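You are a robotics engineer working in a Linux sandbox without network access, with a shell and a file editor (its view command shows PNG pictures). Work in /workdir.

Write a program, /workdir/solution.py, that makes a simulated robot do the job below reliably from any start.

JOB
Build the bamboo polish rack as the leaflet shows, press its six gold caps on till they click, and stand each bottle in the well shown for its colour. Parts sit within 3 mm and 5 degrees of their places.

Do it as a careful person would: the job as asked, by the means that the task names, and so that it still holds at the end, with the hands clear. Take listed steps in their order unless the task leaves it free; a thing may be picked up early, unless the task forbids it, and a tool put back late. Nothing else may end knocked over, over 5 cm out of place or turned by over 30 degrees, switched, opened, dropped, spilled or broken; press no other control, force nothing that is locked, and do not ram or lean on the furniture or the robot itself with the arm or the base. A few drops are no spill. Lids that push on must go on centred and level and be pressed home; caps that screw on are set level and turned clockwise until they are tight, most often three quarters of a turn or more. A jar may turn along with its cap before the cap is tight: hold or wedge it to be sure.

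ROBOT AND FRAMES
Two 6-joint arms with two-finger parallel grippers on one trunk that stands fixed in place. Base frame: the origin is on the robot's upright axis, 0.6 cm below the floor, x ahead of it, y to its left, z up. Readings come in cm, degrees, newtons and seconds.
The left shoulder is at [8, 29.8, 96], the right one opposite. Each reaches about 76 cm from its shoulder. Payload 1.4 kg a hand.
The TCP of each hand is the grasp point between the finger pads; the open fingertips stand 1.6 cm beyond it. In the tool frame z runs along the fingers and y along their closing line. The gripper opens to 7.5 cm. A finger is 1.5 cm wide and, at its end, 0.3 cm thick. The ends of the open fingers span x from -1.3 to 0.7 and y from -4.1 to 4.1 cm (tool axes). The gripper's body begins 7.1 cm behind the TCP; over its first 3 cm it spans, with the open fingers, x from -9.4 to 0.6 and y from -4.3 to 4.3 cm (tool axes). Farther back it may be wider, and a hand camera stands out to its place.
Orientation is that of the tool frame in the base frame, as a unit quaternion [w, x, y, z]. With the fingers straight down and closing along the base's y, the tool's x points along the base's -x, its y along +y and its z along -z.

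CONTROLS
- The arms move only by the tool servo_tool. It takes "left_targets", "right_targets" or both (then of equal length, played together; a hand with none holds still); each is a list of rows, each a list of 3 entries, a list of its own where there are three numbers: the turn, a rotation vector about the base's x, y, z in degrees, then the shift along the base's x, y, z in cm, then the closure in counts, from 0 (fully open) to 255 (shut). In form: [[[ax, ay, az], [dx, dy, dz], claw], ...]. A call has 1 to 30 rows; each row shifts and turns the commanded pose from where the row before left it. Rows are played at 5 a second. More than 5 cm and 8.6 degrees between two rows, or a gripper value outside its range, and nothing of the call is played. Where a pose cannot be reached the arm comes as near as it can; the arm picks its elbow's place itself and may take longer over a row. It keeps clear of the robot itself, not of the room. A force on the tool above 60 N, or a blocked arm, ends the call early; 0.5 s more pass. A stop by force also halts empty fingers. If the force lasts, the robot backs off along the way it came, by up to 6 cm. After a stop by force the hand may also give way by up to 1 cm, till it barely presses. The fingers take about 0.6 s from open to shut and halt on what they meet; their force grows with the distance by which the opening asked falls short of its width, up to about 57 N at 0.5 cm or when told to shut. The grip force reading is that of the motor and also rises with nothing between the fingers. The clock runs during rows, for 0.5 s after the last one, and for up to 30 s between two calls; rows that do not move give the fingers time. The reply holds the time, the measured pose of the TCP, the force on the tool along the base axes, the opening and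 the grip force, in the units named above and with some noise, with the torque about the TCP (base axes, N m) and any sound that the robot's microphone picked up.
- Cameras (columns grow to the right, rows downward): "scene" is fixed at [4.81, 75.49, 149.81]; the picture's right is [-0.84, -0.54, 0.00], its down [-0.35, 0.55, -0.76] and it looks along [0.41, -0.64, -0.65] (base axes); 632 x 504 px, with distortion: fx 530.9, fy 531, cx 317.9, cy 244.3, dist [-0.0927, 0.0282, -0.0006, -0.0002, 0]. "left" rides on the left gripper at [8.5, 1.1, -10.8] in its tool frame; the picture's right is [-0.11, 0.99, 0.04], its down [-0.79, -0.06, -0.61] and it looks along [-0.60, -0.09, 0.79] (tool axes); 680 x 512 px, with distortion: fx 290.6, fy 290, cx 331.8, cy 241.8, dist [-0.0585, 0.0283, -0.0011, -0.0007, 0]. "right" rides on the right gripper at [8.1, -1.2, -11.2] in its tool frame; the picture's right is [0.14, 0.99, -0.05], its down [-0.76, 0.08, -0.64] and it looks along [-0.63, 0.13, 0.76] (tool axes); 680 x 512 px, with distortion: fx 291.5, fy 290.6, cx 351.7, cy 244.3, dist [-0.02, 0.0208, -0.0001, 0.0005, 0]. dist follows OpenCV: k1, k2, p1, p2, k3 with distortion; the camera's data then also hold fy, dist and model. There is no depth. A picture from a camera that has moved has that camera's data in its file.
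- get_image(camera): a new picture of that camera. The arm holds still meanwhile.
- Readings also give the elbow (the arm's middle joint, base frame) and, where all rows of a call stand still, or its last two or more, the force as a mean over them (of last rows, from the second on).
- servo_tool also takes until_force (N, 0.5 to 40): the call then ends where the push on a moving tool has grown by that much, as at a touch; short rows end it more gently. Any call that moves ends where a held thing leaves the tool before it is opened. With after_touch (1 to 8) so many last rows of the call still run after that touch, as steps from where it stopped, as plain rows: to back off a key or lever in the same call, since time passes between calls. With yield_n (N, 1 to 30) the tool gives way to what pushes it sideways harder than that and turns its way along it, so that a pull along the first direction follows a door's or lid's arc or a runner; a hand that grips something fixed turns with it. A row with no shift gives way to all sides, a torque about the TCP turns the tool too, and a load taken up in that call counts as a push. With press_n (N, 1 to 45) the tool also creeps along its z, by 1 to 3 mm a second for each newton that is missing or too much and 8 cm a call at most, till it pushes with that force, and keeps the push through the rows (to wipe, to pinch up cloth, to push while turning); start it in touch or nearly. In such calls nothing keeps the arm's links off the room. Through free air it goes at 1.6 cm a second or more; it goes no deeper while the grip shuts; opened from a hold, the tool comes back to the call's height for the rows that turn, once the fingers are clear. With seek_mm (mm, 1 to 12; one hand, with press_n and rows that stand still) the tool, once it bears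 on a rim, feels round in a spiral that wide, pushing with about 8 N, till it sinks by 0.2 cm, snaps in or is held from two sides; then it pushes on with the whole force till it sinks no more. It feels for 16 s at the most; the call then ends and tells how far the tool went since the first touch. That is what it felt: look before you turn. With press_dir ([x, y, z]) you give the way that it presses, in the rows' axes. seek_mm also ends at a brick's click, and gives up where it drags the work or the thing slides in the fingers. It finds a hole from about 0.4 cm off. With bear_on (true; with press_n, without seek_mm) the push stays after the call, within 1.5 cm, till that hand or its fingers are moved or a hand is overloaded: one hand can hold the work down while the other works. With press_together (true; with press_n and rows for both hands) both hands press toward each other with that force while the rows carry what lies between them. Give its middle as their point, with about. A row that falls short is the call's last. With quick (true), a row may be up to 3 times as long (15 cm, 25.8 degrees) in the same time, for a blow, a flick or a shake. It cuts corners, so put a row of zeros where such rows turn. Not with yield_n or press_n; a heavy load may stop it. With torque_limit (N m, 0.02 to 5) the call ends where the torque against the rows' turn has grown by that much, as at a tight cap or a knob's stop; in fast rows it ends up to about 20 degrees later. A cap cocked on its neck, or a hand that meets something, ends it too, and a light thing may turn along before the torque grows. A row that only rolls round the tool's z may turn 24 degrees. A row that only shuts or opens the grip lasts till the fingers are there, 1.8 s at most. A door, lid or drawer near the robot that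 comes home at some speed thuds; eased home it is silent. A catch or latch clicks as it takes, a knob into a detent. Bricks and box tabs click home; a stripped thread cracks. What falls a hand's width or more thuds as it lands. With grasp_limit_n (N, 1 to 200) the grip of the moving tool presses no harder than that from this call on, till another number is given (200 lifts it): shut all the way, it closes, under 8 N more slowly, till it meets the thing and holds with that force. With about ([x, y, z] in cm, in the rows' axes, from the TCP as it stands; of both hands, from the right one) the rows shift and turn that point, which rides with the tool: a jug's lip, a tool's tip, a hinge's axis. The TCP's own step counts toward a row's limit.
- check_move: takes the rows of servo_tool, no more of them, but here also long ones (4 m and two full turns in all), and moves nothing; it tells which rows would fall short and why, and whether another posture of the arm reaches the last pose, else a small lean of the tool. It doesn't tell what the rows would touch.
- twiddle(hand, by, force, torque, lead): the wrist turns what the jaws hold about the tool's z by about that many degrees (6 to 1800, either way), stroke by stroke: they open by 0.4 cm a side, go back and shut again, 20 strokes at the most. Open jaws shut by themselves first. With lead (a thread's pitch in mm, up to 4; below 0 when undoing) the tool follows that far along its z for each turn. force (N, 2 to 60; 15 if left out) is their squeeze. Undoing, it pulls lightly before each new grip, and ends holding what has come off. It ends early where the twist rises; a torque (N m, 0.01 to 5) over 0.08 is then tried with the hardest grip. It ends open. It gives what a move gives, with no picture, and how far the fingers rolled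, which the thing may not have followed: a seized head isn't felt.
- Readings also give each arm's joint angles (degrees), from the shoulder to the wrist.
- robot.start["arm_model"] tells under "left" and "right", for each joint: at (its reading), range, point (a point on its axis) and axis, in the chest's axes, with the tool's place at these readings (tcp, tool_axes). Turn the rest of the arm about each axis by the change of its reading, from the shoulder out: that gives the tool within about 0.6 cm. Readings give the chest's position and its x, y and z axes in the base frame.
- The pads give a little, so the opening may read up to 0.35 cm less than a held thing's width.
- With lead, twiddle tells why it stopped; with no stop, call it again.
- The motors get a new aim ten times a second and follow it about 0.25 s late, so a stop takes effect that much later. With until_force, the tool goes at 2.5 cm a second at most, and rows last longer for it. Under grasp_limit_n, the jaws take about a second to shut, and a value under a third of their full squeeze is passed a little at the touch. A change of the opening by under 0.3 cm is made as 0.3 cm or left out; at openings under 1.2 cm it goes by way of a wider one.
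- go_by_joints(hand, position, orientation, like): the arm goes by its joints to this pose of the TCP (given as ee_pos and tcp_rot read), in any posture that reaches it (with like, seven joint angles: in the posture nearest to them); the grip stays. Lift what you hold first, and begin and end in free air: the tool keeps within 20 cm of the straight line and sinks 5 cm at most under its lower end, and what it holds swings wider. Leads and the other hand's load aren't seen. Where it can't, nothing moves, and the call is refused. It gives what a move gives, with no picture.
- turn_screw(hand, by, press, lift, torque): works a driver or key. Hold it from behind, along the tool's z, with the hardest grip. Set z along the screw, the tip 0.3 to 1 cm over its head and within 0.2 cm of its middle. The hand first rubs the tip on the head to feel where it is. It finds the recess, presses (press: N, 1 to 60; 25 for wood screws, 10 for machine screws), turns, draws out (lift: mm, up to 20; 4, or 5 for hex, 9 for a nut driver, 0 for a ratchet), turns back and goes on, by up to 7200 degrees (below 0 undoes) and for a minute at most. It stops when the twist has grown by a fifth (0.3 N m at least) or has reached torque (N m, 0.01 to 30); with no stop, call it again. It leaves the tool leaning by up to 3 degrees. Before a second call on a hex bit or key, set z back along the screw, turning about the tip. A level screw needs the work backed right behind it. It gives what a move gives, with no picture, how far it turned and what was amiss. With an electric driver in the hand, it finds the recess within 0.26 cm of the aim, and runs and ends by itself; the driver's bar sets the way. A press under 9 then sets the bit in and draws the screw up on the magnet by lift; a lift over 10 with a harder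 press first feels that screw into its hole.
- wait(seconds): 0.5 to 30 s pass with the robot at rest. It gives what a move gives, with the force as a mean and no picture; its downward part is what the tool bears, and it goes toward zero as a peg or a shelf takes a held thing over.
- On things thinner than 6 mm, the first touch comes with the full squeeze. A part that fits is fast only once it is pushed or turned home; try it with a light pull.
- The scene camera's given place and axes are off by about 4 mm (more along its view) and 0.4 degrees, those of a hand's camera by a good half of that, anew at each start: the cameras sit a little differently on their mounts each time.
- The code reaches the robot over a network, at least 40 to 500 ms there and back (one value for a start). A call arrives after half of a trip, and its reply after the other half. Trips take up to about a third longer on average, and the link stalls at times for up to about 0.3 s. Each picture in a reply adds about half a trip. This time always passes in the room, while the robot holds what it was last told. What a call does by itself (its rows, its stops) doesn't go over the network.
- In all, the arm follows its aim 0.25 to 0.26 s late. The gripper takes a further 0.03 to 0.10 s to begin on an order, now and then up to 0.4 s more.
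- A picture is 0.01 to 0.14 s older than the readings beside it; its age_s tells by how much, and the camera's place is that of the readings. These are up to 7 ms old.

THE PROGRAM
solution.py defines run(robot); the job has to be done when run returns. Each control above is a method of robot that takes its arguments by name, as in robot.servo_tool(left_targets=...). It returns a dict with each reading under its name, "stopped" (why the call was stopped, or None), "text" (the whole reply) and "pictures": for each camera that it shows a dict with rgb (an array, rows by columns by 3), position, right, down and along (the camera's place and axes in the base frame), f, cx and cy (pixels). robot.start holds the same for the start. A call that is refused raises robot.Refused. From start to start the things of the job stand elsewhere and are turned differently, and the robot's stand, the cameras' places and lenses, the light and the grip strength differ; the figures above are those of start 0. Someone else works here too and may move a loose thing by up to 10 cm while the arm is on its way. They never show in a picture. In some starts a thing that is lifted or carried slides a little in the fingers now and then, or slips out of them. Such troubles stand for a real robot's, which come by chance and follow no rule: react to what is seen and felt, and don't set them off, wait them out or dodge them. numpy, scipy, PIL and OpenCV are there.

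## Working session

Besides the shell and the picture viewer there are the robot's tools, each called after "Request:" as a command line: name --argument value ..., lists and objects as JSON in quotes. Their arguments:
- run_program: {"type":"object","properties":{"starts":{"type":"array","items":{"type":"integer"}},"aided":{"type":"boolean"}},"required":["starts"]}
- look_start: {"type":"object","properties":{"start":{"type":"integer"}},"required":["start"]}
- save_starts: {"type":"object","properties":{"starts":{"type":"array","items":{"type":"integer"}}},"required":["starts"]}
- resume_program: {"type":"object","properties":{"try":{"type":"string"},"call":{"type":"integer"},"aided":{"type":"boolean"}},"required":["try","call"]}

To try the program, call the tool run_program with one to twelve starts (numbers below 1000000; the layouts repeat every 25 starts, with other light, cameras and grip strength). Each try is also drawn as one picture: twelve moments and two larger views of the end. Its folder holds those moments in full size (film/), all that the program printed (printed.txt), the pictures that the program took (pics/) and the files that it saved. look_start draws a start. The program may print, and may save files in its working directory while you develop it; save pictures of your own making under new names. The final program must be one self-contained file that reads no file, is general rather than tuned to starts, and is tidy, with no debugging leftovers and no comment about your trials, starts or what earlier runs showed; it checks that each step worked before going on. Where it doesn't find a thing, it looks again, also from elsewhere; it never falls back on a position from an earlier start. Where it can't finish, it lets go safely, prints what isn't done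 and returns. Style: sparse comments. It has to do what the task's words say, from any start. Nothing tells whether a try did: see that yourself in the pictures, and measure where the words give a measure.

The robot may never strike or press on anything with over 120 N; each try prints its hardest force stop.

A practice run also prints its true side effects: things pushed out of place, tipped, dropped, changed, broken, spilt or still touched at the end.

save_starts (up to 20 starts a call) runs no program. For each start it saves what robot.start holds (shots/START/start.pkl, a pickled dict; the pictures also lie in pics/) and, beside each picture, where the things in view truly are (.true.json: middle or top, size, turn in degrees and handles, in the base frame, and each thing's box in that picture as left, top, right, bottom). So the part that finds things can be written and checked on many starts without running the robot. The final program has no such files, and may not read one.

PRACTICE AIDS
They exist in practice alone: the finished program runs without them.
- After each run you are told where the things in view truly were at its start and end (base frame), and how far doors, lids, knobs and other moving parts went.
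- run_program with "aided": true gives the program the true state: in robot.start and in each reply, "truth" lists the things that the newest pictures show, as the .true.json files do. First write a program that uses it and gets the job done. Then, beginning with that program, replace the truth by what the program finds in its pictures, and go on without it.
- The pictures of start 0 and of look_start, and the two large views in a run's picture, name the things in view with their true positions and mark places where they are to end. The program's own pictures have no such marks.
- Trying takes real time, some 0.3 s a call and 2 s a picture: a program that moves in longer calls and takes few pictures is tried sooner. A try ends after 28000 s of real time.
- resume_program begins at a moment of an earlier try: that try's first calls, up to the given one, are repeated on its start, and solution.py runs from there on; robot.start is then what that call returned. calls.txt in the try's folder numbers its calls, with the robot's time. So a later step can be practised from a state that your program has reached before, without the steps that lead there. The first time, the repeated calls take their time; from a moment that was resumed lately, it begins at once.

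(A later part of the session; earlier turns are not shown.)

```bash
cd /workdir && cat parts/d_world.py
```

```text
# ---------------------------------------------------------------- what is where

RESTING = np.array([0.15, 0.15, 0, 0, 0, 0.02])


def on_table(reach, turn):
    """Uncertainty of a thing that lies flat, as a twist in level axes."""
    return RESTING + (0, 0, turn, reach, reach, 0)


class Thing:
    """A part. Its pose is kept relative to its carrier: the table (None), a hand (its name) or the base."""

    def __init__(self, shape, index):
        self.shape, self.slots = shape, slice(index, index + 6)
        self.carrier = self.local = self.fit = self.colour = None
        self.in_holder = self.lost = False


class World:
    """A Kalman filter over the arms' kinematic errors and the poses of the parts, fed by edges in the pictures."""

    HEIGHT, SCALE, STAND_LIMIT, FIXED = 0, 1, 2, 59
    ARM = {"left": slice(3, 31), "right": slice(31, 59)}
    OFFSET, SAG, STAND, MOUNT, PLAY = slice(0, 6), slice(6, 10), slice(10, 16), slice(16, 22), slice(22, 28)
    ARM_DOUBT = np.array([0.7, 1, 1, 4, 3, 3, 0.3, 0.5, 2, 3, 0.3, 0.6, 0.5, 1.5, 1.5, 1.0,
                          0.25, 0.25, 0.25, 0.2, 0.2, 0.3, 0.12, 0.05, 0.05, 0.1, 0.14, 0.14])

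    def __init__(self, brackets, table_height):
        self.brackets, self.things, self.grey = brackets, [], {}
        self.furniture, self.right_limit = [], -50.0
        self.x = np.zeros(self.FIXED)
        self.x[:3] = table_height, 0.96, 8.9
        self.P = np.diag(np.r_[1.5, 0.03, 0.3, self.ARM_DOUBT, self.ARM_DOUBT] ** 2)
        for hand in SIGN:
            self.x[self.ARM[hand]][self.SAG] = 0.4, 0.6, 3.8, 6.0
            # However the joints err, the fingertips are read to within about a centimetre.
            A = self.arm_jacobians(hand, np.array([0, 20, 95, 65, 0, 0]))[0][3:]
            A[:, self.HEIGHT] = 0
            self.P -= self.P @ A.T @ np.linalg.solve(A @ self.P @ A.T + 0.5 * np.eye(3), A @ self.P)
        self.first_doubt = self.P.copy()

    @property
    def scale(self):
        return self.x[self.SCALE]

    def joint_errors(self, hand, q):
        """Offsets, sag, and a misplaced stand, which the joints follow only up to a limit."""
        errors = self.x[self.ARM[hand]]
        stand = np.linalg.solve(jacobian(hand, q), errors[self.STAND])
        stand /= max(1, np.abs(stand).max() / self.x[self.STAND_LIMIT])
        return errors[self.OFFSET] + errors[self.PLAY] + stand + (0, *errors[self.SAG] * gravity_load(q), 0)

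    def links(self, hand, q):
        return raised(np.array(links(hand, q + self.joint_errors(hand, q))), -self.x[self.HEIGHT])

    def tool(self, hand, q):
        """Where the tool truly is at these joint readings."""
        return self.links(hand, q)[-1]

    def joints(self, hand, T, rounds=2):
        """The readings at which the tool truly is at T, or None out of reach."""
        q = true = ik(hand, raised(T, self.x[self.HEIGHT]))
        if not within_limits(true, -1):
            return None
        for _ in range(rounds):
            q = true - self.joint_errors(hand, np.maximum(q, LOW_LIMIT - 4))
        return q

    def bracket(self, hand):
        return self.brackets[hand] @ nudge(self.x[self.ARM[hand]][self.MOUNT])

    def arm_jacobians(self, hand, q):
        """Twists of the tool and of the camera, each in its own frame, for a change of each state."""
        tool = self.tool(hand, q)
        J = np.zeros((6, len(self.P)))
        for k in [self.HEIGHT, *range(self.FIXED)[self.ARM[hand]]]:
            self.x[k] += 1e-4
            D = inv(tool) @ self.tool(hand, q)
            self.x[k] -= 1e-4
            J[:, k] = np.array([D[2, 1] / RAD, D[0, 2] / RAD, D[1, 0] / RAD, *D[:3, 3]]) / 1e-4
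        camera = adjoint(inv(self.bracket(hand))) @ J
        camera[:, self.ARM[hand]][:, self.MOUNT] = np.eye(6)
        return J, camera

    def all(self, shape):
        return [thing for thing in self.things if thing.shape is shape]

    def place_of(self, thing, tool=None):
        if thing.carrier is None:
            return thing.local
        return (tool if thing.carrier in SIGN else thing.carrier.local) @ thing.local

    def middle_of(self, thing):
        return apply(self.place_of(thing), thing.shape.middle * self.scale)

    def standing(self):
        return [thing for thing in self.things if thing.carrier not in SIGN and not thing.lost and not (thing.carrier and thing.carrier.lost)]

    def fixtures(self):
        return [(WALL, shift(0, self.right_limit, 0))] + self.furniture

    def add(self, shape, T, doubt):
        thing = Thing(shape, len(self.P))
        self.P = np.pad(self.P, (0, 6))
        self.things.append(thing)
        self.put(thing, None, T, doubt)
        return thing

    def put(self, thing, carrier, local, doubt):
        thing.carrier, thing.local, thing.lost, thing.in_holder = carrier, local, False, False
        self.P[thing.slots] = self.P[:, thing.slots] = 0
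        self.loosen(thing, doubt)

    def loosen(self, thing, doubt, pivot=None):
        """Adds uncertainty, given as a twist along the carrier's axes about the pivot."""
        A = adjoint(inv(thing.local) @ shift(*(thing.local[:3, 3] if pivot is None else pivot))) * doubt
        self.P[thing.slots, thing.slots] += A @ A.T

    def fade(self, factor):
        """Trusts all that was learnt that many times less, though no less than at the start."""
        self.P = self.P * factor
        A = np.eye(len(self.P))[:self.FIXED]
        self.P -= self.P @ A.T @ np.linalg.solve(A @ self.P @ A.T + self.first_doubt / (1 - 1 / factor), A @ self.P)

    def age(self, held):
        """Lets old pictures count for less, and allows for a slip of the held part."""
        drift = np.r_[0, 0, 0, self.ARM_DOUBT, self.ARM_DOUBT] * 0.004
        self.P[:self.FIXED, :self.FIXED] += np.diag(drift ** 2)
        for thing in self.standing():
            self.loosen(thing, np.array([0.02, 0.02, 0.03, 0.015, 0.015, 0.002]) * (0.4 if thing.carrier else 1))
        if held:
            self.loosen(held, np.array([0.05, 0.5, 0.05, 0.04, 0.005, 0.04]), np.zeros(3))

    def carried(self, thing, tool_J):
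        """The twist that a change of each state gives a part by way of its carrier."""
        if thing.carrier in SIGN:
            return adjoint(inv(thing.local)) @ tool_J
        A = np.zeros((6, len(self.P)))
        if thing.carrier:
            A[:, thing.carrier.slots] = adjoint(inv(thing.local))
        return A

    def hand_over(self, thing, carrier, hand, q):
        """Passes a part to or from the hand, keeping what is known of its pose."""
        tool, tool_J = self.tool(hand, q), self.arm_jacobians(hand, q)[0]
        T, F = self.place_of(thing, tool), np.eye(len(self.P))
        F[thing.slots] += self.carried(thing, tool_J)
        thing.carrier, thing.local, thing.in_holder = carrier, np.eye(4), False
        thing.local = inv(self.place_of(thing, tool)) @ T
        F[thing.slots] -= self.carried(thing, tool_J)
        self.P = F @ self.P @ F.T

    def reframe(self, thing, turn):
        """Turns a symmetrical part's frame within it."""
        F = np.eye(len(self.P))
        F[thing.slots, thing.slots] = adjoint(inv(turn))
        thing.local, self.P = thing.local @ turn, F @ self.P @ F.T

    def constrain(self, thing, local, free, doubt, pivot):
        """Moves a part to where its contacts put it; only along the free axes does the earlier uncertainty stay."""
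        A, F = adjoint(inv(local) @ shift(*pivot)), np.eye(len(self.P))
        F[thing.slots, thing.slots] = (A * free) @ np.linalg.inv(A)
        thing.local, self.P = local, F @ self.P @ F.T
        self.loosen(thing, np.array(doubt), pivot)

    def locate(self, view):
        """Sets the view's camera pose from the present calibration."""
        self.x[self.ARM[view.hand]][self.PLAY] = view.play
        view.pose = self.tool(view.hand, view.q) @ self.bracket(view.hand)
        view.grey = self.grey.get(view.hand)
        if view.clear is None:
            view.hide_gripper(self.bracket(view.hand))

    def hidden(self, points, eye, placed):
        out = np.zeros(len(points), bool)
        rays = unit(points - eye)
        for shape, T in placed:
            to_middle = apply(T, shape.middle * self.scale) - eye
            near = (to_middle @ to_middle - (rays @ to_middle) ** 2 < shape.radius ** 2) & ~out
            if near.any():
                out[near] = shape.blocks(apply(inv(T), points[near]) / self.scale, apply(inv(T), eye) / self.scale)
        return out

    def visible_outline(self, view, shape, T, placed, held=False):
        """Local points, pixels and pixel normals of the edges that the view should show."""
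        eye = view.pose[:3, 3]
        points, tangents = shape.outline(apply(inv(T), eye) / self.scale)
        points = points * self.scale
        seen = inv(view.pose) @ T
        uv = view.project(apply(seen, points))
        keep = view.at(view.barely_clear if held and shape is CAP else view.clear, uv)
        keep[keep] = ~self.hidden(apply(T, points[keep]), eye, placed)
        points, uv = points[keep], uv[keep]
        normal = unit(view.project(apply(seen, points + 0.02 * tangents[keep])) - uv)[:, ::-1] * (1, -1)
        return points, uv, normal

    def agreement(self, shape, poses, views, outlines=None, blur=3.0, masks=None):
        """How well each pose agrees with the paint in the views and, given outlines, with their edges."""
        paint = {name: np.zeros((2, len(poses))) for name in shape.core}
        edge = np.zeros((2, len(poses)))
        for k, view in enumerate(views):
            seen = inv(view.pose) @ poses
            for name, points in shape.core.items():
                uv = view.project(apply_all(seen, points * self.scale))
                votes = view.at(view.paint(name), uv) * (view.at(masks[k], uv) if masks else 1)
                paint[name] += votes.mean(1), np.abs(votes).mean(1)
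            if outlines and len(outlines[k][0]):
                points, _, normal = outlines[k]
                uv = view.project(apply_all(seen, points))
                layer = np.round(np.arctan2(normal[:, 1], normal[:, 0]) / RAD / 30).astype(int) % 6
                clear = view.at(view.clear, uv)
                near = np.maximum(0, 1 - view.at(view.edge_distances(), uv, layer) / (4 * blur))
                edge[0] += np.where(clear, near, 0.3).sum(1)
                edge[1] += len(points)
        return np.min([votes / (count + 0.1) for votes, count in paint.values()], 0), edge[0] / (edge[1] + 1)

    def settle(self, shape, T, spread, views, placed=(), masks=None, count=400, rounds=5):
        """Samples poses round T, ever closer, for the one that agrees best. Gives it with both agreements."""
        random = np.random.default_rng(0)
        mean, weigh = np.zeros(6), np.linalg.inv(spread + 1e-8 * np.eye(6))
        for _ in range(rounds):
            centre = T @ nudge(mean)
            outlines = [self.visible_outline(view, shape, centre, [(shape, centre), *placed]) for view in views]
            outlines = [[part[::1 + len(part) // 90] for part in outline] for outline in outlines]
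            twists = mean + random.standard_normal((count, 6)) @ np.linalg.cholesky(spread + 1e-8 * np.eye(6)).T
            twists[0] = mean
            nearest = min(np.linalg.norm(view.pose[:3, 3] - centre[:3, 3]) for view in views)
            blur = np.clip(1.5 * self.scatter(shape, spread) * views[0].focal[0] / nearest, 3, 40)
            paint, edge = self.agreement(shape, T @ nudges(twists), views, outlines, blur, masks)
            score = 0.5 * paint + edge - 0.002 * ((twists @ weigh) * twists).sum(1)
            best = twists[np.argsort(-score)[:count // 16]]
            mean, spread = best[0], (best - best[0]).T @ (best - best[0]) / len(best) * 0.6 + 0.02 * spread
        paint, edge = self.agreement(shape, (T @ nudge(mean))[None], views, outlines, 3.0, masks)
        return T @ nudge(mean), paint[0], edge[0]

    @staticmethod
    def scatter(shape, spread):
        """Roughly how far the points of a shape stray under this covariance of its twist."""
        points = shape.skin[::1 + len(shape.skin) // 12] * (1 if shape.period else UP)
        rows = np.concatenate([np.cross(points[:, None], np.eye(3)) * RAD, np.tile(np.eye(3), (len(points), 1, 1))], 2)
        return np.sqrt(max(((rows @ spread) * rows).sum() / len(points) / 2, 0))

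    def track(self, view):
        """Observes a picture. Where parts don't fit, it tries again, doubting first the arm, then those parts."""
        def snapshot():
            return self.x.copy(), self.P.copy(), [(thing.local, thing.fit) for thing in self.things], view.pose, view.play

        def restore(state):
            self.x, self.P, view.pose, view.play = state[0].copy(), state[1].copy(), *state[3:]
            for thing, (local, fit) in zip(self.things, state[2]):
                thing.local, thing.fit = local, fit

        before = snapshot()
        quality = self.observe(view)
        best = snapshot()
        for doubt_arm in (True, False):
            misfits = [thing for thing in self.things if thing.fit is not None and thing.fit < (0.55 if thing.shape.period else 0.35)]
            if not misfits or doubt_arm and quality > 0.65:
                continue
            restore(before)
            if doubt_arm:
                self.fade(6)
            else:
                for thing in misfits:
                    if thing.carrier in SIGN:
                        self.loosen(thing, np.array([1, 5, 1, 0.4, 0.05, 0.4]), PAD * UP)
                    else:
                        self.loosen(thing, np.array([1.5, 1.5, 0.5, 0.1, 0.1, 0.15]) if thing.carrier or thing.in_holder else on_table(0.6, 3))
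            other = self.observe(view, 4 if doubt_arm else 1)
            note("  retrack", doubt_arm, [t.shape.name for t in misfits], quality, other)  # dev
            if other > quality and np.mean([thing.fit or 0 for thing in misfits]) > 0.15 + np.mean([best[2][self.things.index(thing)][1] for thing in misfits]):
                quality, best = other, snapshot()
            restore(best)

    def observe(self, view, slack=1):
        """Corrects arm and parts by one picture. Each part's fit becomes the share of its edges that were found."""
        hand = view.hand
        play = np.arange(self.FIXED)[self.ARM[hand]][self.PLAY]
        self.P[play] = self.P[:, play] = 0
        self.P[play, play] = (slack * self.ARM_DOUBT[self.PLAY]) ** 2
        self.locate(view)
        tool_J, camera_J = self.arm_jacobians(hand, view.q)
        present = self.standing() + [thing for thing in self.things if thing.carrier == hand]
        prior_x, prior_places = self.x.copy(), [thing.local for thing in self.things]
        for thing in self.things:
            thing.fit = None

        def assume(change):
            self.x = prior_x + change[:self.FIXED]
            for thing, local in zip(self.things, prior_places):
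                thing.local = local @ nudge(change[thing.slots])
            tool = self.tool(hand, view.q)
            view.pose, view.play = tool @ self.bracket(hand), self.x[play]
            places = {thing: self.place_of(thing, tool) for thing in present}
            solids = [(thing.shape, T) for thing, T in places.items()]
            return places, solids + self.furniture + [(HOLDER_RAILS, T) for thing, T in places.items() if thing.in_holder]

        def relative_jacobian(thing):
            A = self.carried(thing, tool_J) - adjoint(inv(places[thing]) @ view.pose) @ camera_J
            A[:, thing.slots] += np.eye(6)
            return A

        change, doubt = np.zeros(len(self.P)), self.P
        places, solids = assume(change)
        shown = {}
        for thing in present:
            if np.linalg.norm(places[thing][:3, 3] - view.pose[:3, 3]) < 58:
                count = len(self.visible_outline(view, thing.shape, places[thing], solids, thing.carrier == hand)[0])
                if count >= (25 if thing.shape.period else 8):
                    shown[thing] = count
        reach = {}
        for thing in sorted(shown, key=shown.get, reverse=True):
            A = relative_jacobian(thing)
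            spread = A @ doubt @ A.T
            zoom = view.focal[0] / np.linalg.norm(apply(places[thing], thing.shape.middle) - view.pose[:3, 3])
            reach[thing] = 2.5 * self.scatter(thing.shape, spread) * zoom
            if reach[thing] > 8:
                others = [solid for solid in solids if solid[1] is not places[thing] or solid[0] is HOLDER_RAILS]
                T, paint, edge = self.settle(thing.shape, places[thing], spread, [view], others, count=800, rounds=7)
                if edge > 0.4:
                    noise = np.diag(np.repeat([(2 / zoom / thing.shape.radius / RAD) ** 2, (1 / zoom) ** 2], 3))
                    gain = doubt @ A.T @ np.linalg.inv(spread + noise)
                    change, doubt = change + gain @ twist_of(inv(places[thing]) @ T), doubt - gain @ A @ doubt
                    places, solids = assume(change)

        rounds = 5 if max(reach.values(), default=0) > 4 else 3
        information = np.zeros_like(self.P)
        for step in range(rounds):
            blocks = []
            for thing in shown:
                points, uv, normal = self.visible_outline(view, thing.shape, places[thing], solids, thing.carrier == hand)
                points, uv, normal = (part[lone_edges(uv, normal)] for part in (points, uv, normal))
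                if len(points) < 6:
                    continue
                span = max(2.0, np.clip(reach[thing], 3, 7) * 0.65 ** step)
                offset, found = view.find_edges(uv, normal, np.full(len(uv), span))
                thing.fit = np.mean(found & (np.abs(offset) < 1.2))
                if step >= rounds - 1 and thing.fit < 0.3:
                    continue
                seen = inv(view.pose) @ places[thing]
                moved = view.project(apply(seen, points[:, None] + 0.01 * np.eye(3))) - uv[:, None]
                slope = (moved * normal[:, None]).sum(2) / 0.01
                rows = np.c_[np.cross(points, slope) * RAD, slope, (slope * points).sum(1) / self.scale]
                A = np.vstack([relative_jacobian(thing), np.eye(len(self.P))[self.SCALE]])
                noise = span / 4 * (1.5 if thing.shape.period else 2.5) * max(1, found.sum() / 50) ** 0.5
                blocks.append((A, rows[found], offset[found] + rows[found] @ (A @ change), span / 3.5, noise))
            for _ in range(3):
                information, pull = np.zeros_like(self.P), np.zeros(len(self.P))
                for A, rows, target, soft, noise in blocks:
                    weight = 1 / (1 + ((target - rows @ (A @ change)) / soft) ** 2) / noise ** 2
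                    information += A.T @ ((rows.T * weight) @ rows) @ A
                    pull += A.T @ (rows.T @ (weight * target))
                change = np.linalg.solve(np.eye(len(pull)) + self.P @ information, self.P @ pull)
            places, solids = assume(change)
        P = np.linalg.solve(np.eye(len(change)) + self.P @ information, self.P)
        self.P = (P + P.T) / 2
        counts = {thing: min(count, 80) for thing, count in shown.items() if thing.fit is not None}
        return sum(thing.fit * count for thing, count in counts.items()) / max(1, sum(counts.values()))

    def search(self, shape, views, rests, most, cells, spread=(0.3, 0.3, 3, 0.4, 0.4, 0.1), least=(0.3, 0.55)):
        """Poses of up to so many parts of this shape, over these spots of the table, that no known part accounts for."""
        placed = [(thing.shape, self.place_of(thing)) for thing in self.standing()] + self.furniture * (shape is CAP)
        masks = [~view.cover([apply(inv(view.pose) @ T, hull * self.scale) for other, T in placed for hull in other.hulls], 2)
                 for view in views]
        heart = next(iter(shape.core.values())).mean(0) * self.scale
        guesses = []
        for rest in rests:
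            rest = pose(rest[:3, :3], rest[:3, 3] * self.scale)
            spots = cells
            for name, core in list(shape.core.items())[:None if rest[2, 2] > 0.9 else 1]:
                height = UP * apply(rest, core.mean(0) * self.scale)[2]
                votes = np.array([view.votes(name, spots + height, mask) for view, mask in zip(views, masks)])
                spots = spots[votes.sum(0) > 0.2 * np.abs(votes).sum(0) + min(1.0, 0.3 * len(views))]
            spots = spots + UP * apply(rest, heart)[2]
            if shape is CAP:
                around = spots[:, None] + ring((0, 0, 0), 2.3, 8)[:, :3]
                spots = spots[(sum(view.votes("wood", around, mask) for view, mask in zip(views, masks)) > 0).sum(1) < 3]
            spots = np.random.default_rng(0).permutation(spots)[:4000]
            period = shape.period if abs(rest[2, 2]) > 0.9 else 360
            for yaw in np.arange(0, period or 1, 6 if shape.period else 15):
                R = rz(yaw) @ rest[:3, :3]
                poses = np.tile(pose(R), (len(spots), 1, 1))
                poses[:, :3, 3] = spots - R @ heart
                guesses.append(poses)
        guesses = np.concatenate(guesses)
        guesses = guesses[self.plausible(shape, guesses, views, masks)]
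        paint = self.agreement(shape, guesses, views, masks=masks)[0]
        corners = apply_all(guesses, shape.skin[::1 + len(shape.skin) // 8])
        tried = []
        core = np.vstack(list(shape.core.values())) * self.scale
        while len(tried) < 12 + 6 * most and len(paint) and paint.max() > 0.3:
            k = paint.argmax()
            A = adjoint(pose(guesses[k][:3, :3].T)) * spread
            near = self.best_views(views, guesses[k])
            T, _, edge = result = self.settle(shape, guesses[k], A @ A.T, near, placed, masks, 160, 3)
            if edge > least[1] - 0.15:
                T, _, edge = result = self.settle(shape, T, A @ A.T / 3, near, placed, masks, 160, 4)
            tried.append(result)
            paint[np.linalg.norm(corners - corners[k], axis=2).max(1) < 1.0 + 0.1 * shape.radius] = -1
            if edge > 0.7:
                inside = shape.distance(apply_all(inv(T) @ guesses, core).reshape(-1, 3) / self.scale) < 0.4
                paint[inside.reshape(len(guesses), -1).mean(1) > 0.3] = -1
        found = []
        for T, paint, edge in sorted(tried, key=lambda result: -0.5 * result[1] - result[2]):
            apart = all(other.distance(apply(inv(U) @ T, core) / self.scale).min() > 0.1
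                        for other, U in placed + [(shape, U) for U, _ in found])
            if paint > least[0] and edge > least[1] + 0.4 * max(0, 0.8 - paint) and apart and len(found) < most:
                found.append((T, 0.5 * paint + edge))
        return found

    def plausible(self, shape, guesses, views, masks):
        """Indices of the best guesses by a quick test of a few inner points."""
        name, core = next(iter(shape.core.items()))
        order = np.argsort(-np.linalg.norm(core - core.mean(0), axis=1))
        keep, misses = np.arange(len(guesses)), np.zeros(len(guesses))
        for tested, point in enumerate(core[order] * self.scale):
            spots = guesses[keep, :3, :3] @ point + guesses[keep, :3, 3]
            misses[keep] += sum(view.votes(name, spots, mask) for view, mask in zip(views, masks)) < 0
            keep = keep[misses[keep] <= 2 + 0.15 * tested]
        return keep[np.argsort(misses[keep] + np.random.default_rng(0).random(len(keep)))[:6000]]

    @staticmethod
    def best_views(views, T):
        """The nearest few views of a place, and a spread of the others."""
        showing = [view for view in views if view.at(view.clear, view.pixels(T[:3, 3]))] or views
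        showing = sorted(showing, key=lambda view: np.linalg.norm(view.pose[:3, 3] - T[:3, 3]))
        return showing[:3] + showing[3:11][::1 + len(showing) // 8]


def lone_edges(uv, normal):
    """Leaves out edges that run so close beside another that the picture merges them."""
    keep = np.ones(len(uv), bool)
    if len(uv) > 1:
        a, b = cKDTree(uv).query_pairs(12, output_type="ndarray").T
        gap = np.abs(((uv[a] - uv[b]) * normal[a]).sum(1))
        twins = (np.abs((normal[a] * normal[b]).sum(1)) > 0.985) & (gap > 0.8) & (gap < 2.8)
        keep[a[twins]] = keep[b[twins]] = False
    return keep
```

```bash
cd /workdir && cat parts/e_leaflet.py parts/f_arm.py
```

```text
# ---------------------------------------------------------------- the leaflet

PLAN_CORNERS = np.array([(-1, 1, 0), (1, 1, 0), (1, -1, 0), (-1, -1, 0)]) * (4.1, 3.13, 0)


def brown_quads(view):
    """Corners of four-sided brown patches: top left, top right, bottom right, bottom left."""
    brown = cv2.morphologyEx((view.paint("wood") > 0).astype(np.uint8), cv2.MORPH_CLOSE, np.ones((3, 3)))
    for contour in cv2.findContours(brown, cv2.RETR_LIST, cv2.CHAIN_APPROX_NONE)[0]:
        if cv2.contourArea(contour) < 500:
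            continue
        hull = cv2.convexHull(contour)
        corners = cv2.approxPolyDP(hull, 0.04 * cv2.arcLength(hull, True), True)[:, 0].astype(np.float32)
        if len(corners) != 4 or not 0.9 < cv2.contourArea(contour) / cv2.contourArea(corners) < 1.15:
            continue
        rim = contour[:, 0] + 4 * unit(contour[:, 0] - corners.mean(0))
        if np.mean(view.at(view.paint("wood"), rim) < 0) < 0.93:
            continue
        if cv2.contourArea(corners, True) < 0:
            corners = corners[::-1]
        rise = (unit(view.rays(corners)) @ view.pose[:3, :3].T)[:, 2]
        yield np.roll(corners, -np.argmax(rise + np.roll(rise, -1)), 0)


class Plan:
    """A sighting of the leaflet's view from above: its pose, and the nine colours from the back row to the front."""

    def __init__(self, view, corners):
        square = np.float32([(0, 0), (236, 0), (236, 180), (0, 180)])
        flat = cv2.warpPerspective(view.rgb, cv2.getPerspectiveTransform(corners, square), (237, 181), flags=cv2.INTER_CUBIC)
        y, x = np.mgrid[-24:25, -24:25]
        radius = np.hypot(x, y)
        rim, wood = np.abs(radius - 15.5) < 2, (np.abs(radius - 22) < 2) & (np.abs(y) < 18)
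        red = np.log(flat[..., 0] + 4.0)
        contrast = cv2.filter2D(red, -1, wood / wood.sum() - rim / rim.sum())
        rings, self.tones = [], []
        for row, column in itertools.product((37, 90, 143), (66, 118, 170)):
            window = contrast[row - 6:row + 7, column - 6:column + 7]
            down, right = np.array(np.unravel_index(window.argmax(), window.shape)) - 6 + (row, column)
            rings.append(window.max())
            self.tones.append(tone_of(flat[down - 24:down + 25, right - 24:right + 25][radius < 11].mean(0)) - view.grey)
        self.clarity = min(rings)
        self.pixels = cv2.contourArea(corners)
        _, turn, offset = cv2.solvePnP(PLAN_CORNERS, view.rays(corners)[:, :2].copy(), np.eye(3), None, flags=cv2.SOLVEPNP_IPPE)
        self.pose = view.pose @ pose(cv2.Rodrigues(turn)[0], offset[:, 0])


def tone_of(rgb):
    r, g, b = np.log(np.asarray(rgb, float) + 4)
    return np.array([r - g, g - b, max(r, g, b)])


def find_plans(views):
    plans = [Plan(view, corners) for view in views for corners in brown_quads(view)]
    plans = [plan for plan in plans if plan.clarity > 0.1 and plan.pose[0, 2] < -0.6 and 1 < plan.pose[2, 3] < 14]
    return sorted(plans, key=lambda plan: -plan.clarity * plan.pixels ** 0.5)


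def bottle_tone(world, T, views):
    """The colour of the body of the bottle at T, from the side that each view faces."""
    placed = [(thing.shape, world.place_of(thing)) for thing in world.standing()]
    around = np.vstack([ring((0, 0, z), 1.4, 24)[:, :3] for z in (1.0, 1.5, 2.0, 2.5)])
    points = apply(T, around * world.scale)
    tones = []
    for view in views:
        eye = view.pose[:3, 3]
        facing = (unit(around * (1, 1, 0)) @ T[:3, :3].T * unit(eye - points)).sum(1) > 0.3
        uv = view.pixels(points[facing & ~world.hidden(points, eye, placed)])
        uv = uv[view.at(view.clear, uv)]
        if len(uv) > 8 and np.linalg.norm(eye - T[:3, 3]) < 55:
            tones.append(tone_of(np.median(view.at(view.rgb, uv), 0)) - view.grey)
    return np.median(tones, 0) if tones else None


def colour_features(tones):
    """Hue and saturation as a point in a disc, and how pale the colour is; alike for print and paint."""
    red, yellow, light = np.array(tones).T
    rgb = np.exp(np.c_[red, 0 * red, -yellow])
    rgb /= rgb.max(1, keepdims=True)
    hue = unit(np.c_[rgb @ (1, -0.5, -0.5), rgb @ (0, 0.866, -0.866)])
    saturation = 1 - rgb.min(1)
    saturation /= np.median(saturation)
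    pale = light + np.log(rgb.mean(1))
    return np.c_[hue * np.minimum(saturation / 0.6, 1)[:, None], 0.4 * saturation, 0.15 * (pale - pale.mean()) / pale.std()]


def match_colours(shown, painted):
    """For each colour on the leaflet, the index of the bottle that has it."""
    cost = ((colour_features(shown)[:, None] - colour_features(painted)) ** 2).sum(2)
    return linear_sum_assignment(cost)[1]


# ---------------------------------------------------------------- moving the arms

STIFFNESS = np.array([80, 80, 80, 10, 10, 10.0])
FRICTION = np.array([0.12, 0.24, 0.18, 0.13, 0.11, 0.15])
FULL_OPENING = 7.5
LEAFLET = Shape("leaflet", 360, {}, [], [((-34, -7, -1), (10, 28, 0))])
WALL = Shape("wall", 360, {}, [], [((0, -20, 0), (100, 0, 80))])


class Trouble(Exception):
    """A step went wrong; the job looks again and has another try."""


def camera_pose(picture):
    u, _, v = np.linalg.svd(np.array([picture["right"], picture["down"], picture["along"]], float).T)
    return pose(u @ v, picture["position"])


def hand_balls(width, bracket):
    """Balls (x, y, z, radius) in the tool frame that outline fingers, body and camera."""
    balls = []
    for z in (1.5, 1.0, 0.3, -0.4, -1.1, -1.9, -2.7, -3.5, -4.4, -5.3, -6.2):
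        far, out = np.interp(-z, (-1.6, 1, 5.3, 7.1), (-0.5, -2.3, -7.1, -8.6)), np.interp(-z, (-1.6, 1, 5.3), (0.3, 0.75, 2.4))
        for x, y in itertools.product(np.linspace(far + 0.1, 0.5, 2 + int(-far / 0.9)), (0.1, out - 0.1)):
            balls += [(x, side * (width / 2 + y), z, 0.1) for side in (-1, 1)]
    body = lattice(np.linspace(-8.4, -0.4, 6), np.linspace(-3.5, 3.5, 5), [-7.3], [1.0])
    motor = lattice([-HAND_OFFSET], [0], (-11, -14, -17), [3.8])
    return np.vstack([balls, body, motor, [(*apply(bracket, (0, 0, -1)), 1.8), (4, 0, -12.5, 1.8)]])


class Arm:
    def __init__(self, robot, world, hand):
        self.robot, self.world, self.hand = robot, world, hand
        self.held, self.hold, self.clicks = None, None, 0
        self.lag, self.trend = np.zeros(6), np.zeros(6)
        self.read(robot.start)
        self.aim, self.command = self.q, fk(hand, self.q)
        self.claw = self.counts(self.width)
        self.home = ik(hand, pose(tool_rot(0, 0), mount_of(hand) + (17, 0, 1)))

    @staticmethod
    def counts(width):
        return int(np.clip(255 * (1 - width / FULL_OPENING), 0, 255))

    def read(self, reply):
        self.reply = reply
        self.clicks += any(sound in reply["text"] for sound in ("snap", "click"))
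        self.q = ik(self.hand, read_pose(reply, self.hand))
        self.width = reply[self.hand + "_grip_width"]

    def tool(self):
        return self.world.tool(self.hand, self.q)

    def play(self, path, pushes=itertools.repeat(0)):
        """Follows these joint readings, one row each where the step allows it, making up for sag and friction."""
        rows = []
        for q, push in zip(path, pushes):
            self.trend, self.aim = np.clip(self.trend + (q - self.aim) / 0.15, -1, 1), q
            T = fk(self.hand, q + self.lag + FRICTION * self.trend + push)
            turn, step = rotvec(T[:3, :3] @ self.command[:3, :3].T), T[:3, 3] - self.command[:3, 3]
            count = 1 + int(max(np.linalg.norm(turn) / 8.4, np.linalg.norm(step) / 4.8))
            rows += [[(turn / count).tolist(), (step / count).tolist(), self.claw]] * count
            self.command = T
        for first in range(0, len(rows), 30):
            self.read(self.robot.servo_tool(**{self.hand + "_targets": rows[first:first + 30]}))
            if self.reply["stopped"]:
                self.aim, self.command = self.q, fk(self.hand, self.q)
                raise Trouble(f"the {self.hand} arm was stopped: {self.reply['stopped']}")

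    def overdrive(self):
        """How far the most loaded joint trails its command."""
        asked = ik(self.hand, self.command)
        return np.inf if asked is None else np.abs(asked - self.q).max()

    def glide(self, waypoints, pace=1.0, learn=0.3):
        """Moves through free air along straight lines in joint space, easing in and out."""
        corners = np.array([self.q, *waypoints])
        dense = np.vstack([np.linspace(a, b, 8, endpoint=False) for a, b in zip(corners, corners[1:])] + [corners[-1]])
        poses = [fk(self.hand, q) for q in dense]
        steps = np.array([twist_of(inv(A) @ B) for A, B in zip(poses, poses[1:])])
        effort = np.r_[0, np.cumsum(np.maximum(np.linalg.norm(steps[:, :3], axis=1) / 8, np.linalg.norm(steps[:, 3:], axis=1) / 4))]
        count = int(np.ceil(effort[-1] / pace + 1.4))
        speed = np.minimum(1, np.minimum((np.arange(count) + 1) / 2, (count - np.arange(count)) / 3))
        marks = np.cumsum(np.r_[speed, 0]) / speed.sum() * effort[-1]
        self.play(np.array([np.interp(marks, effort, column) for column in dense.T]).T)
        miss = corners[-1] - self.q
        if np.abs(miss[:3]).max() > 2.5:
            note("resync", self.hand, miss)  # dev
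            self.command = fk(self.hand, self.q + self.lag)
        else:
            self.lag = np.clip(self.lag + learn * miss * (np.abs(miss) < 1.5), -2, 2)

    def joints(self, T):
        q = self.world.joints(self.hand, T, rounds=6)
        if not within_limits(q, -3):
            raise Trouble(f"a pose is out of the {self.hand} arm's reach")
        return q

    def slide(self, T, pace=0.5, learn=0.7):
        """Moves the tool along a straight line."""
        start = self.tool()
        self.glide([self.joints(blend(start, T, share)) for share in (1 / 3, 2 / 3, 1)], pace, learn)

    def trim(self, tolerance):
        """Takes out what is left of the last move's error."""
        for _ in range(3):
            miss = (fk(self.hand, self.aim) - fk(self.hand, self.q))[:3, 3]
            note("  trim", miss)  # dev
            if np.linalg.norm(miss * (1, 1, 0.7)) < tolerance:
                break
            self.play([self.aim] * 2)
            self.lag = np.clip(self.lag + 0.8 * (self.aim - self.q), -2, 2)

    def push_for(self, q, force, point):
        """How far the soft joints must be overdriven at q to exert a force at a point of the tool frame."""
        here = apply(self.world.tool(self.hand, q), point)
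        levers = np.array([apply(self.world.tool(self.hand, q + 0.01 * e), point) - here for e in np.eye(6)]) / RAD
        return levers @ force / STIFFNESS / RAD

    def grip(self, width, **options):
        if self.counts(width) != self.claw:
            self.claw = self.counts(width)
            self.read(self.robot.servo_tool(**{self.hand + "_targets": [[[0, 0, 0], [0, 0, 0], self.claw]]}, **options))

    def open_on_the_way(self, width):
        self.claw, self.width = self.counts(width), max(self.width, width)

    def snap(self):
        """A picture taken with the arm at rest."""
        for _ in range(4):
            picture = self.robot.get_image(camera=self.hand)["pictures"][self.hand]
            before, self.q = self.q, ik(self.hand, camera_pose(picture) @ inv(self.world.brackets[self.hand]))
            if np.abs(twist_of(inv(fk(self.hand, before)) @ fk(self.hand, self.q))[3:]).max() < 0.08:
                break
            note("resnap", self.q - before)  # dev
        return View(self.hand, picture, self.q, self.width)

    def look(self):
        view = self.snap()
        self.world.age(self.held)
        self.world.track(view)
        saw(self.world, view)  # dev
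        return view

    def clearance(self, configurations, width, load=None, ignore=(), extra=(), floor=0.0, tips=0.0):
        """For each configuration, the gap between the arm with its load (shape, pose in the tool) and all else."""
        world = self.world
        balls = hand_balls(width, world.bracket(self.hand))
        if load:
            balls = np.vstack([balls, np.c_[apply(load[1], load[0].skin * world.scale), np.zeros(len(load[0].skin))]])
        radii = np.r_[balls[:, 3] - tips * (balls[:, 2] > 0.5), 4.0, 4.0, 4.0]
        points = []
        for q in configurations:
            _, fore, _, _, tool = world.links(self.hand, q)
            points.append(np.vstack([apply(tool, balls[:, :3]), apply(fore, np.outer((1, 0.75, 0.5), UP * FOREARM))]))
        points = np.vstack(points)
        radii = np.tile(radii, len(configurations))
        gap = points[:, 2] - radii - floor
        solids = [(thing.shape, world.place_of(thing), world.scale) for thing in world.standing() if thing not in ignore]
        solids += [(shape, T, world.scale) for shape, T in extra] + [(shape, T, 1.0) for shape, T in world.fixtures()]
        for shape, T, scale in solids:
            near = np.linalg.norm(points - apply(T, shape.middle * scale), axis=1) - radii < shape.radius + 3
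            if near.any():
                gap[near] = np.minimum(gap[near], shape.distance(apply(inv(T), points[near]) / scale) * scale - radii[near])
        return np.minimum(gap.reshape(len(configurations), -1).min(1), [min(3, body_gap(q) + 1) for q in configurations])

    def lifted(self, q, height):
        """A configuration with the hand about that much higher."""
        higher = ik(self.hand, raised(fk(self.hand, q), height))
        if higher is None or higher[2] < LOW_LIMIT[2]:
            swing = height / np.linalg.norm((fk(self.hand, q)[:3, 3] - mount_of(self.hand))[:2]) / RAD
            higher = q + swing * np.array([0, -1, 0, 0.5, 0, 0])
        return np.clip(higher, LOW_LIMIT, HIGH_LIMIT)

    def travel(self, goal):
        """Goes to a configuration, passing over whatever stands between."""
        load = self.held and (self.held.shape, self.held.local)
        heights = [self.world.tool(self.hand, q)[2, 3] for q in (self.q, goal)]
        ends = self.clearance([self.q, goal], self.width, load)
        best = None
        for level in (0, 11, 15, 19, 23, 27):
            way = [self.q] + [self.lifted(q, level - z) for q, z in zip((self.q, goal), heights) if level > z + 0.5] + [goal]
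            samples = np.vstack([np.linspace(a, b, 3 + int(np.abs(b - a).max() / 2.5)) for a, b in zip(way, way[1:])])
            away = np.array([np.abs(samples - end).max(1) for end in (self.q, goal)])
            wanted = np.minimum(2.2, (ends[:, None] - 0.4 + 0.06 * away).min(0))
            spare = (self.clearance(samples, self.width, load) - wanted).min()
            if best is None or spare > best[0]:
                best = spare, way
            if spare >= 0:
                break
        if best[0] < -1.5:
            raise Trouble(f"the {self.hand} arm has no free way")
        self.glide(best[1][1:], 0.85 if self.held else 1.0)

    def park(self):
        if np.abs(self.q - self.home).max() > 3:
            self.travel(self.home)

    def viewpoint(self, target, distance, tilt, swing=0.0, roll=0.0):
        """A free configuration, if there is one, from which the camera sees the target past the fingers."""
        offset = target - mount_of(self.hand)
        R = tool_rot(np.arctan2(offset[1], offset[0]) / RAD + swing, tilt, roll)
        for farther in (0, 3, 6, 10, 15):
            eye = target - (distance + farther) * R @ (-np.sin(22 * RAD), 0, np.cos(22 * RAD))
            q = self.world.joints(self.hand, pose(R, eye - R @ self.world.bracket(self.hand)[:3, 3]))
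            if within_limits(q) and self.clearance([q], self.width, floor=2.0)[0] > 2.5:
                return q
        return None

    def look_at(self, target, ways):
        views = []
        for way in ways:
            q = self.viewpoint(target, *way)
            if q is not None:
                self.travel(q)
                views.append(self.look())
        return views
```

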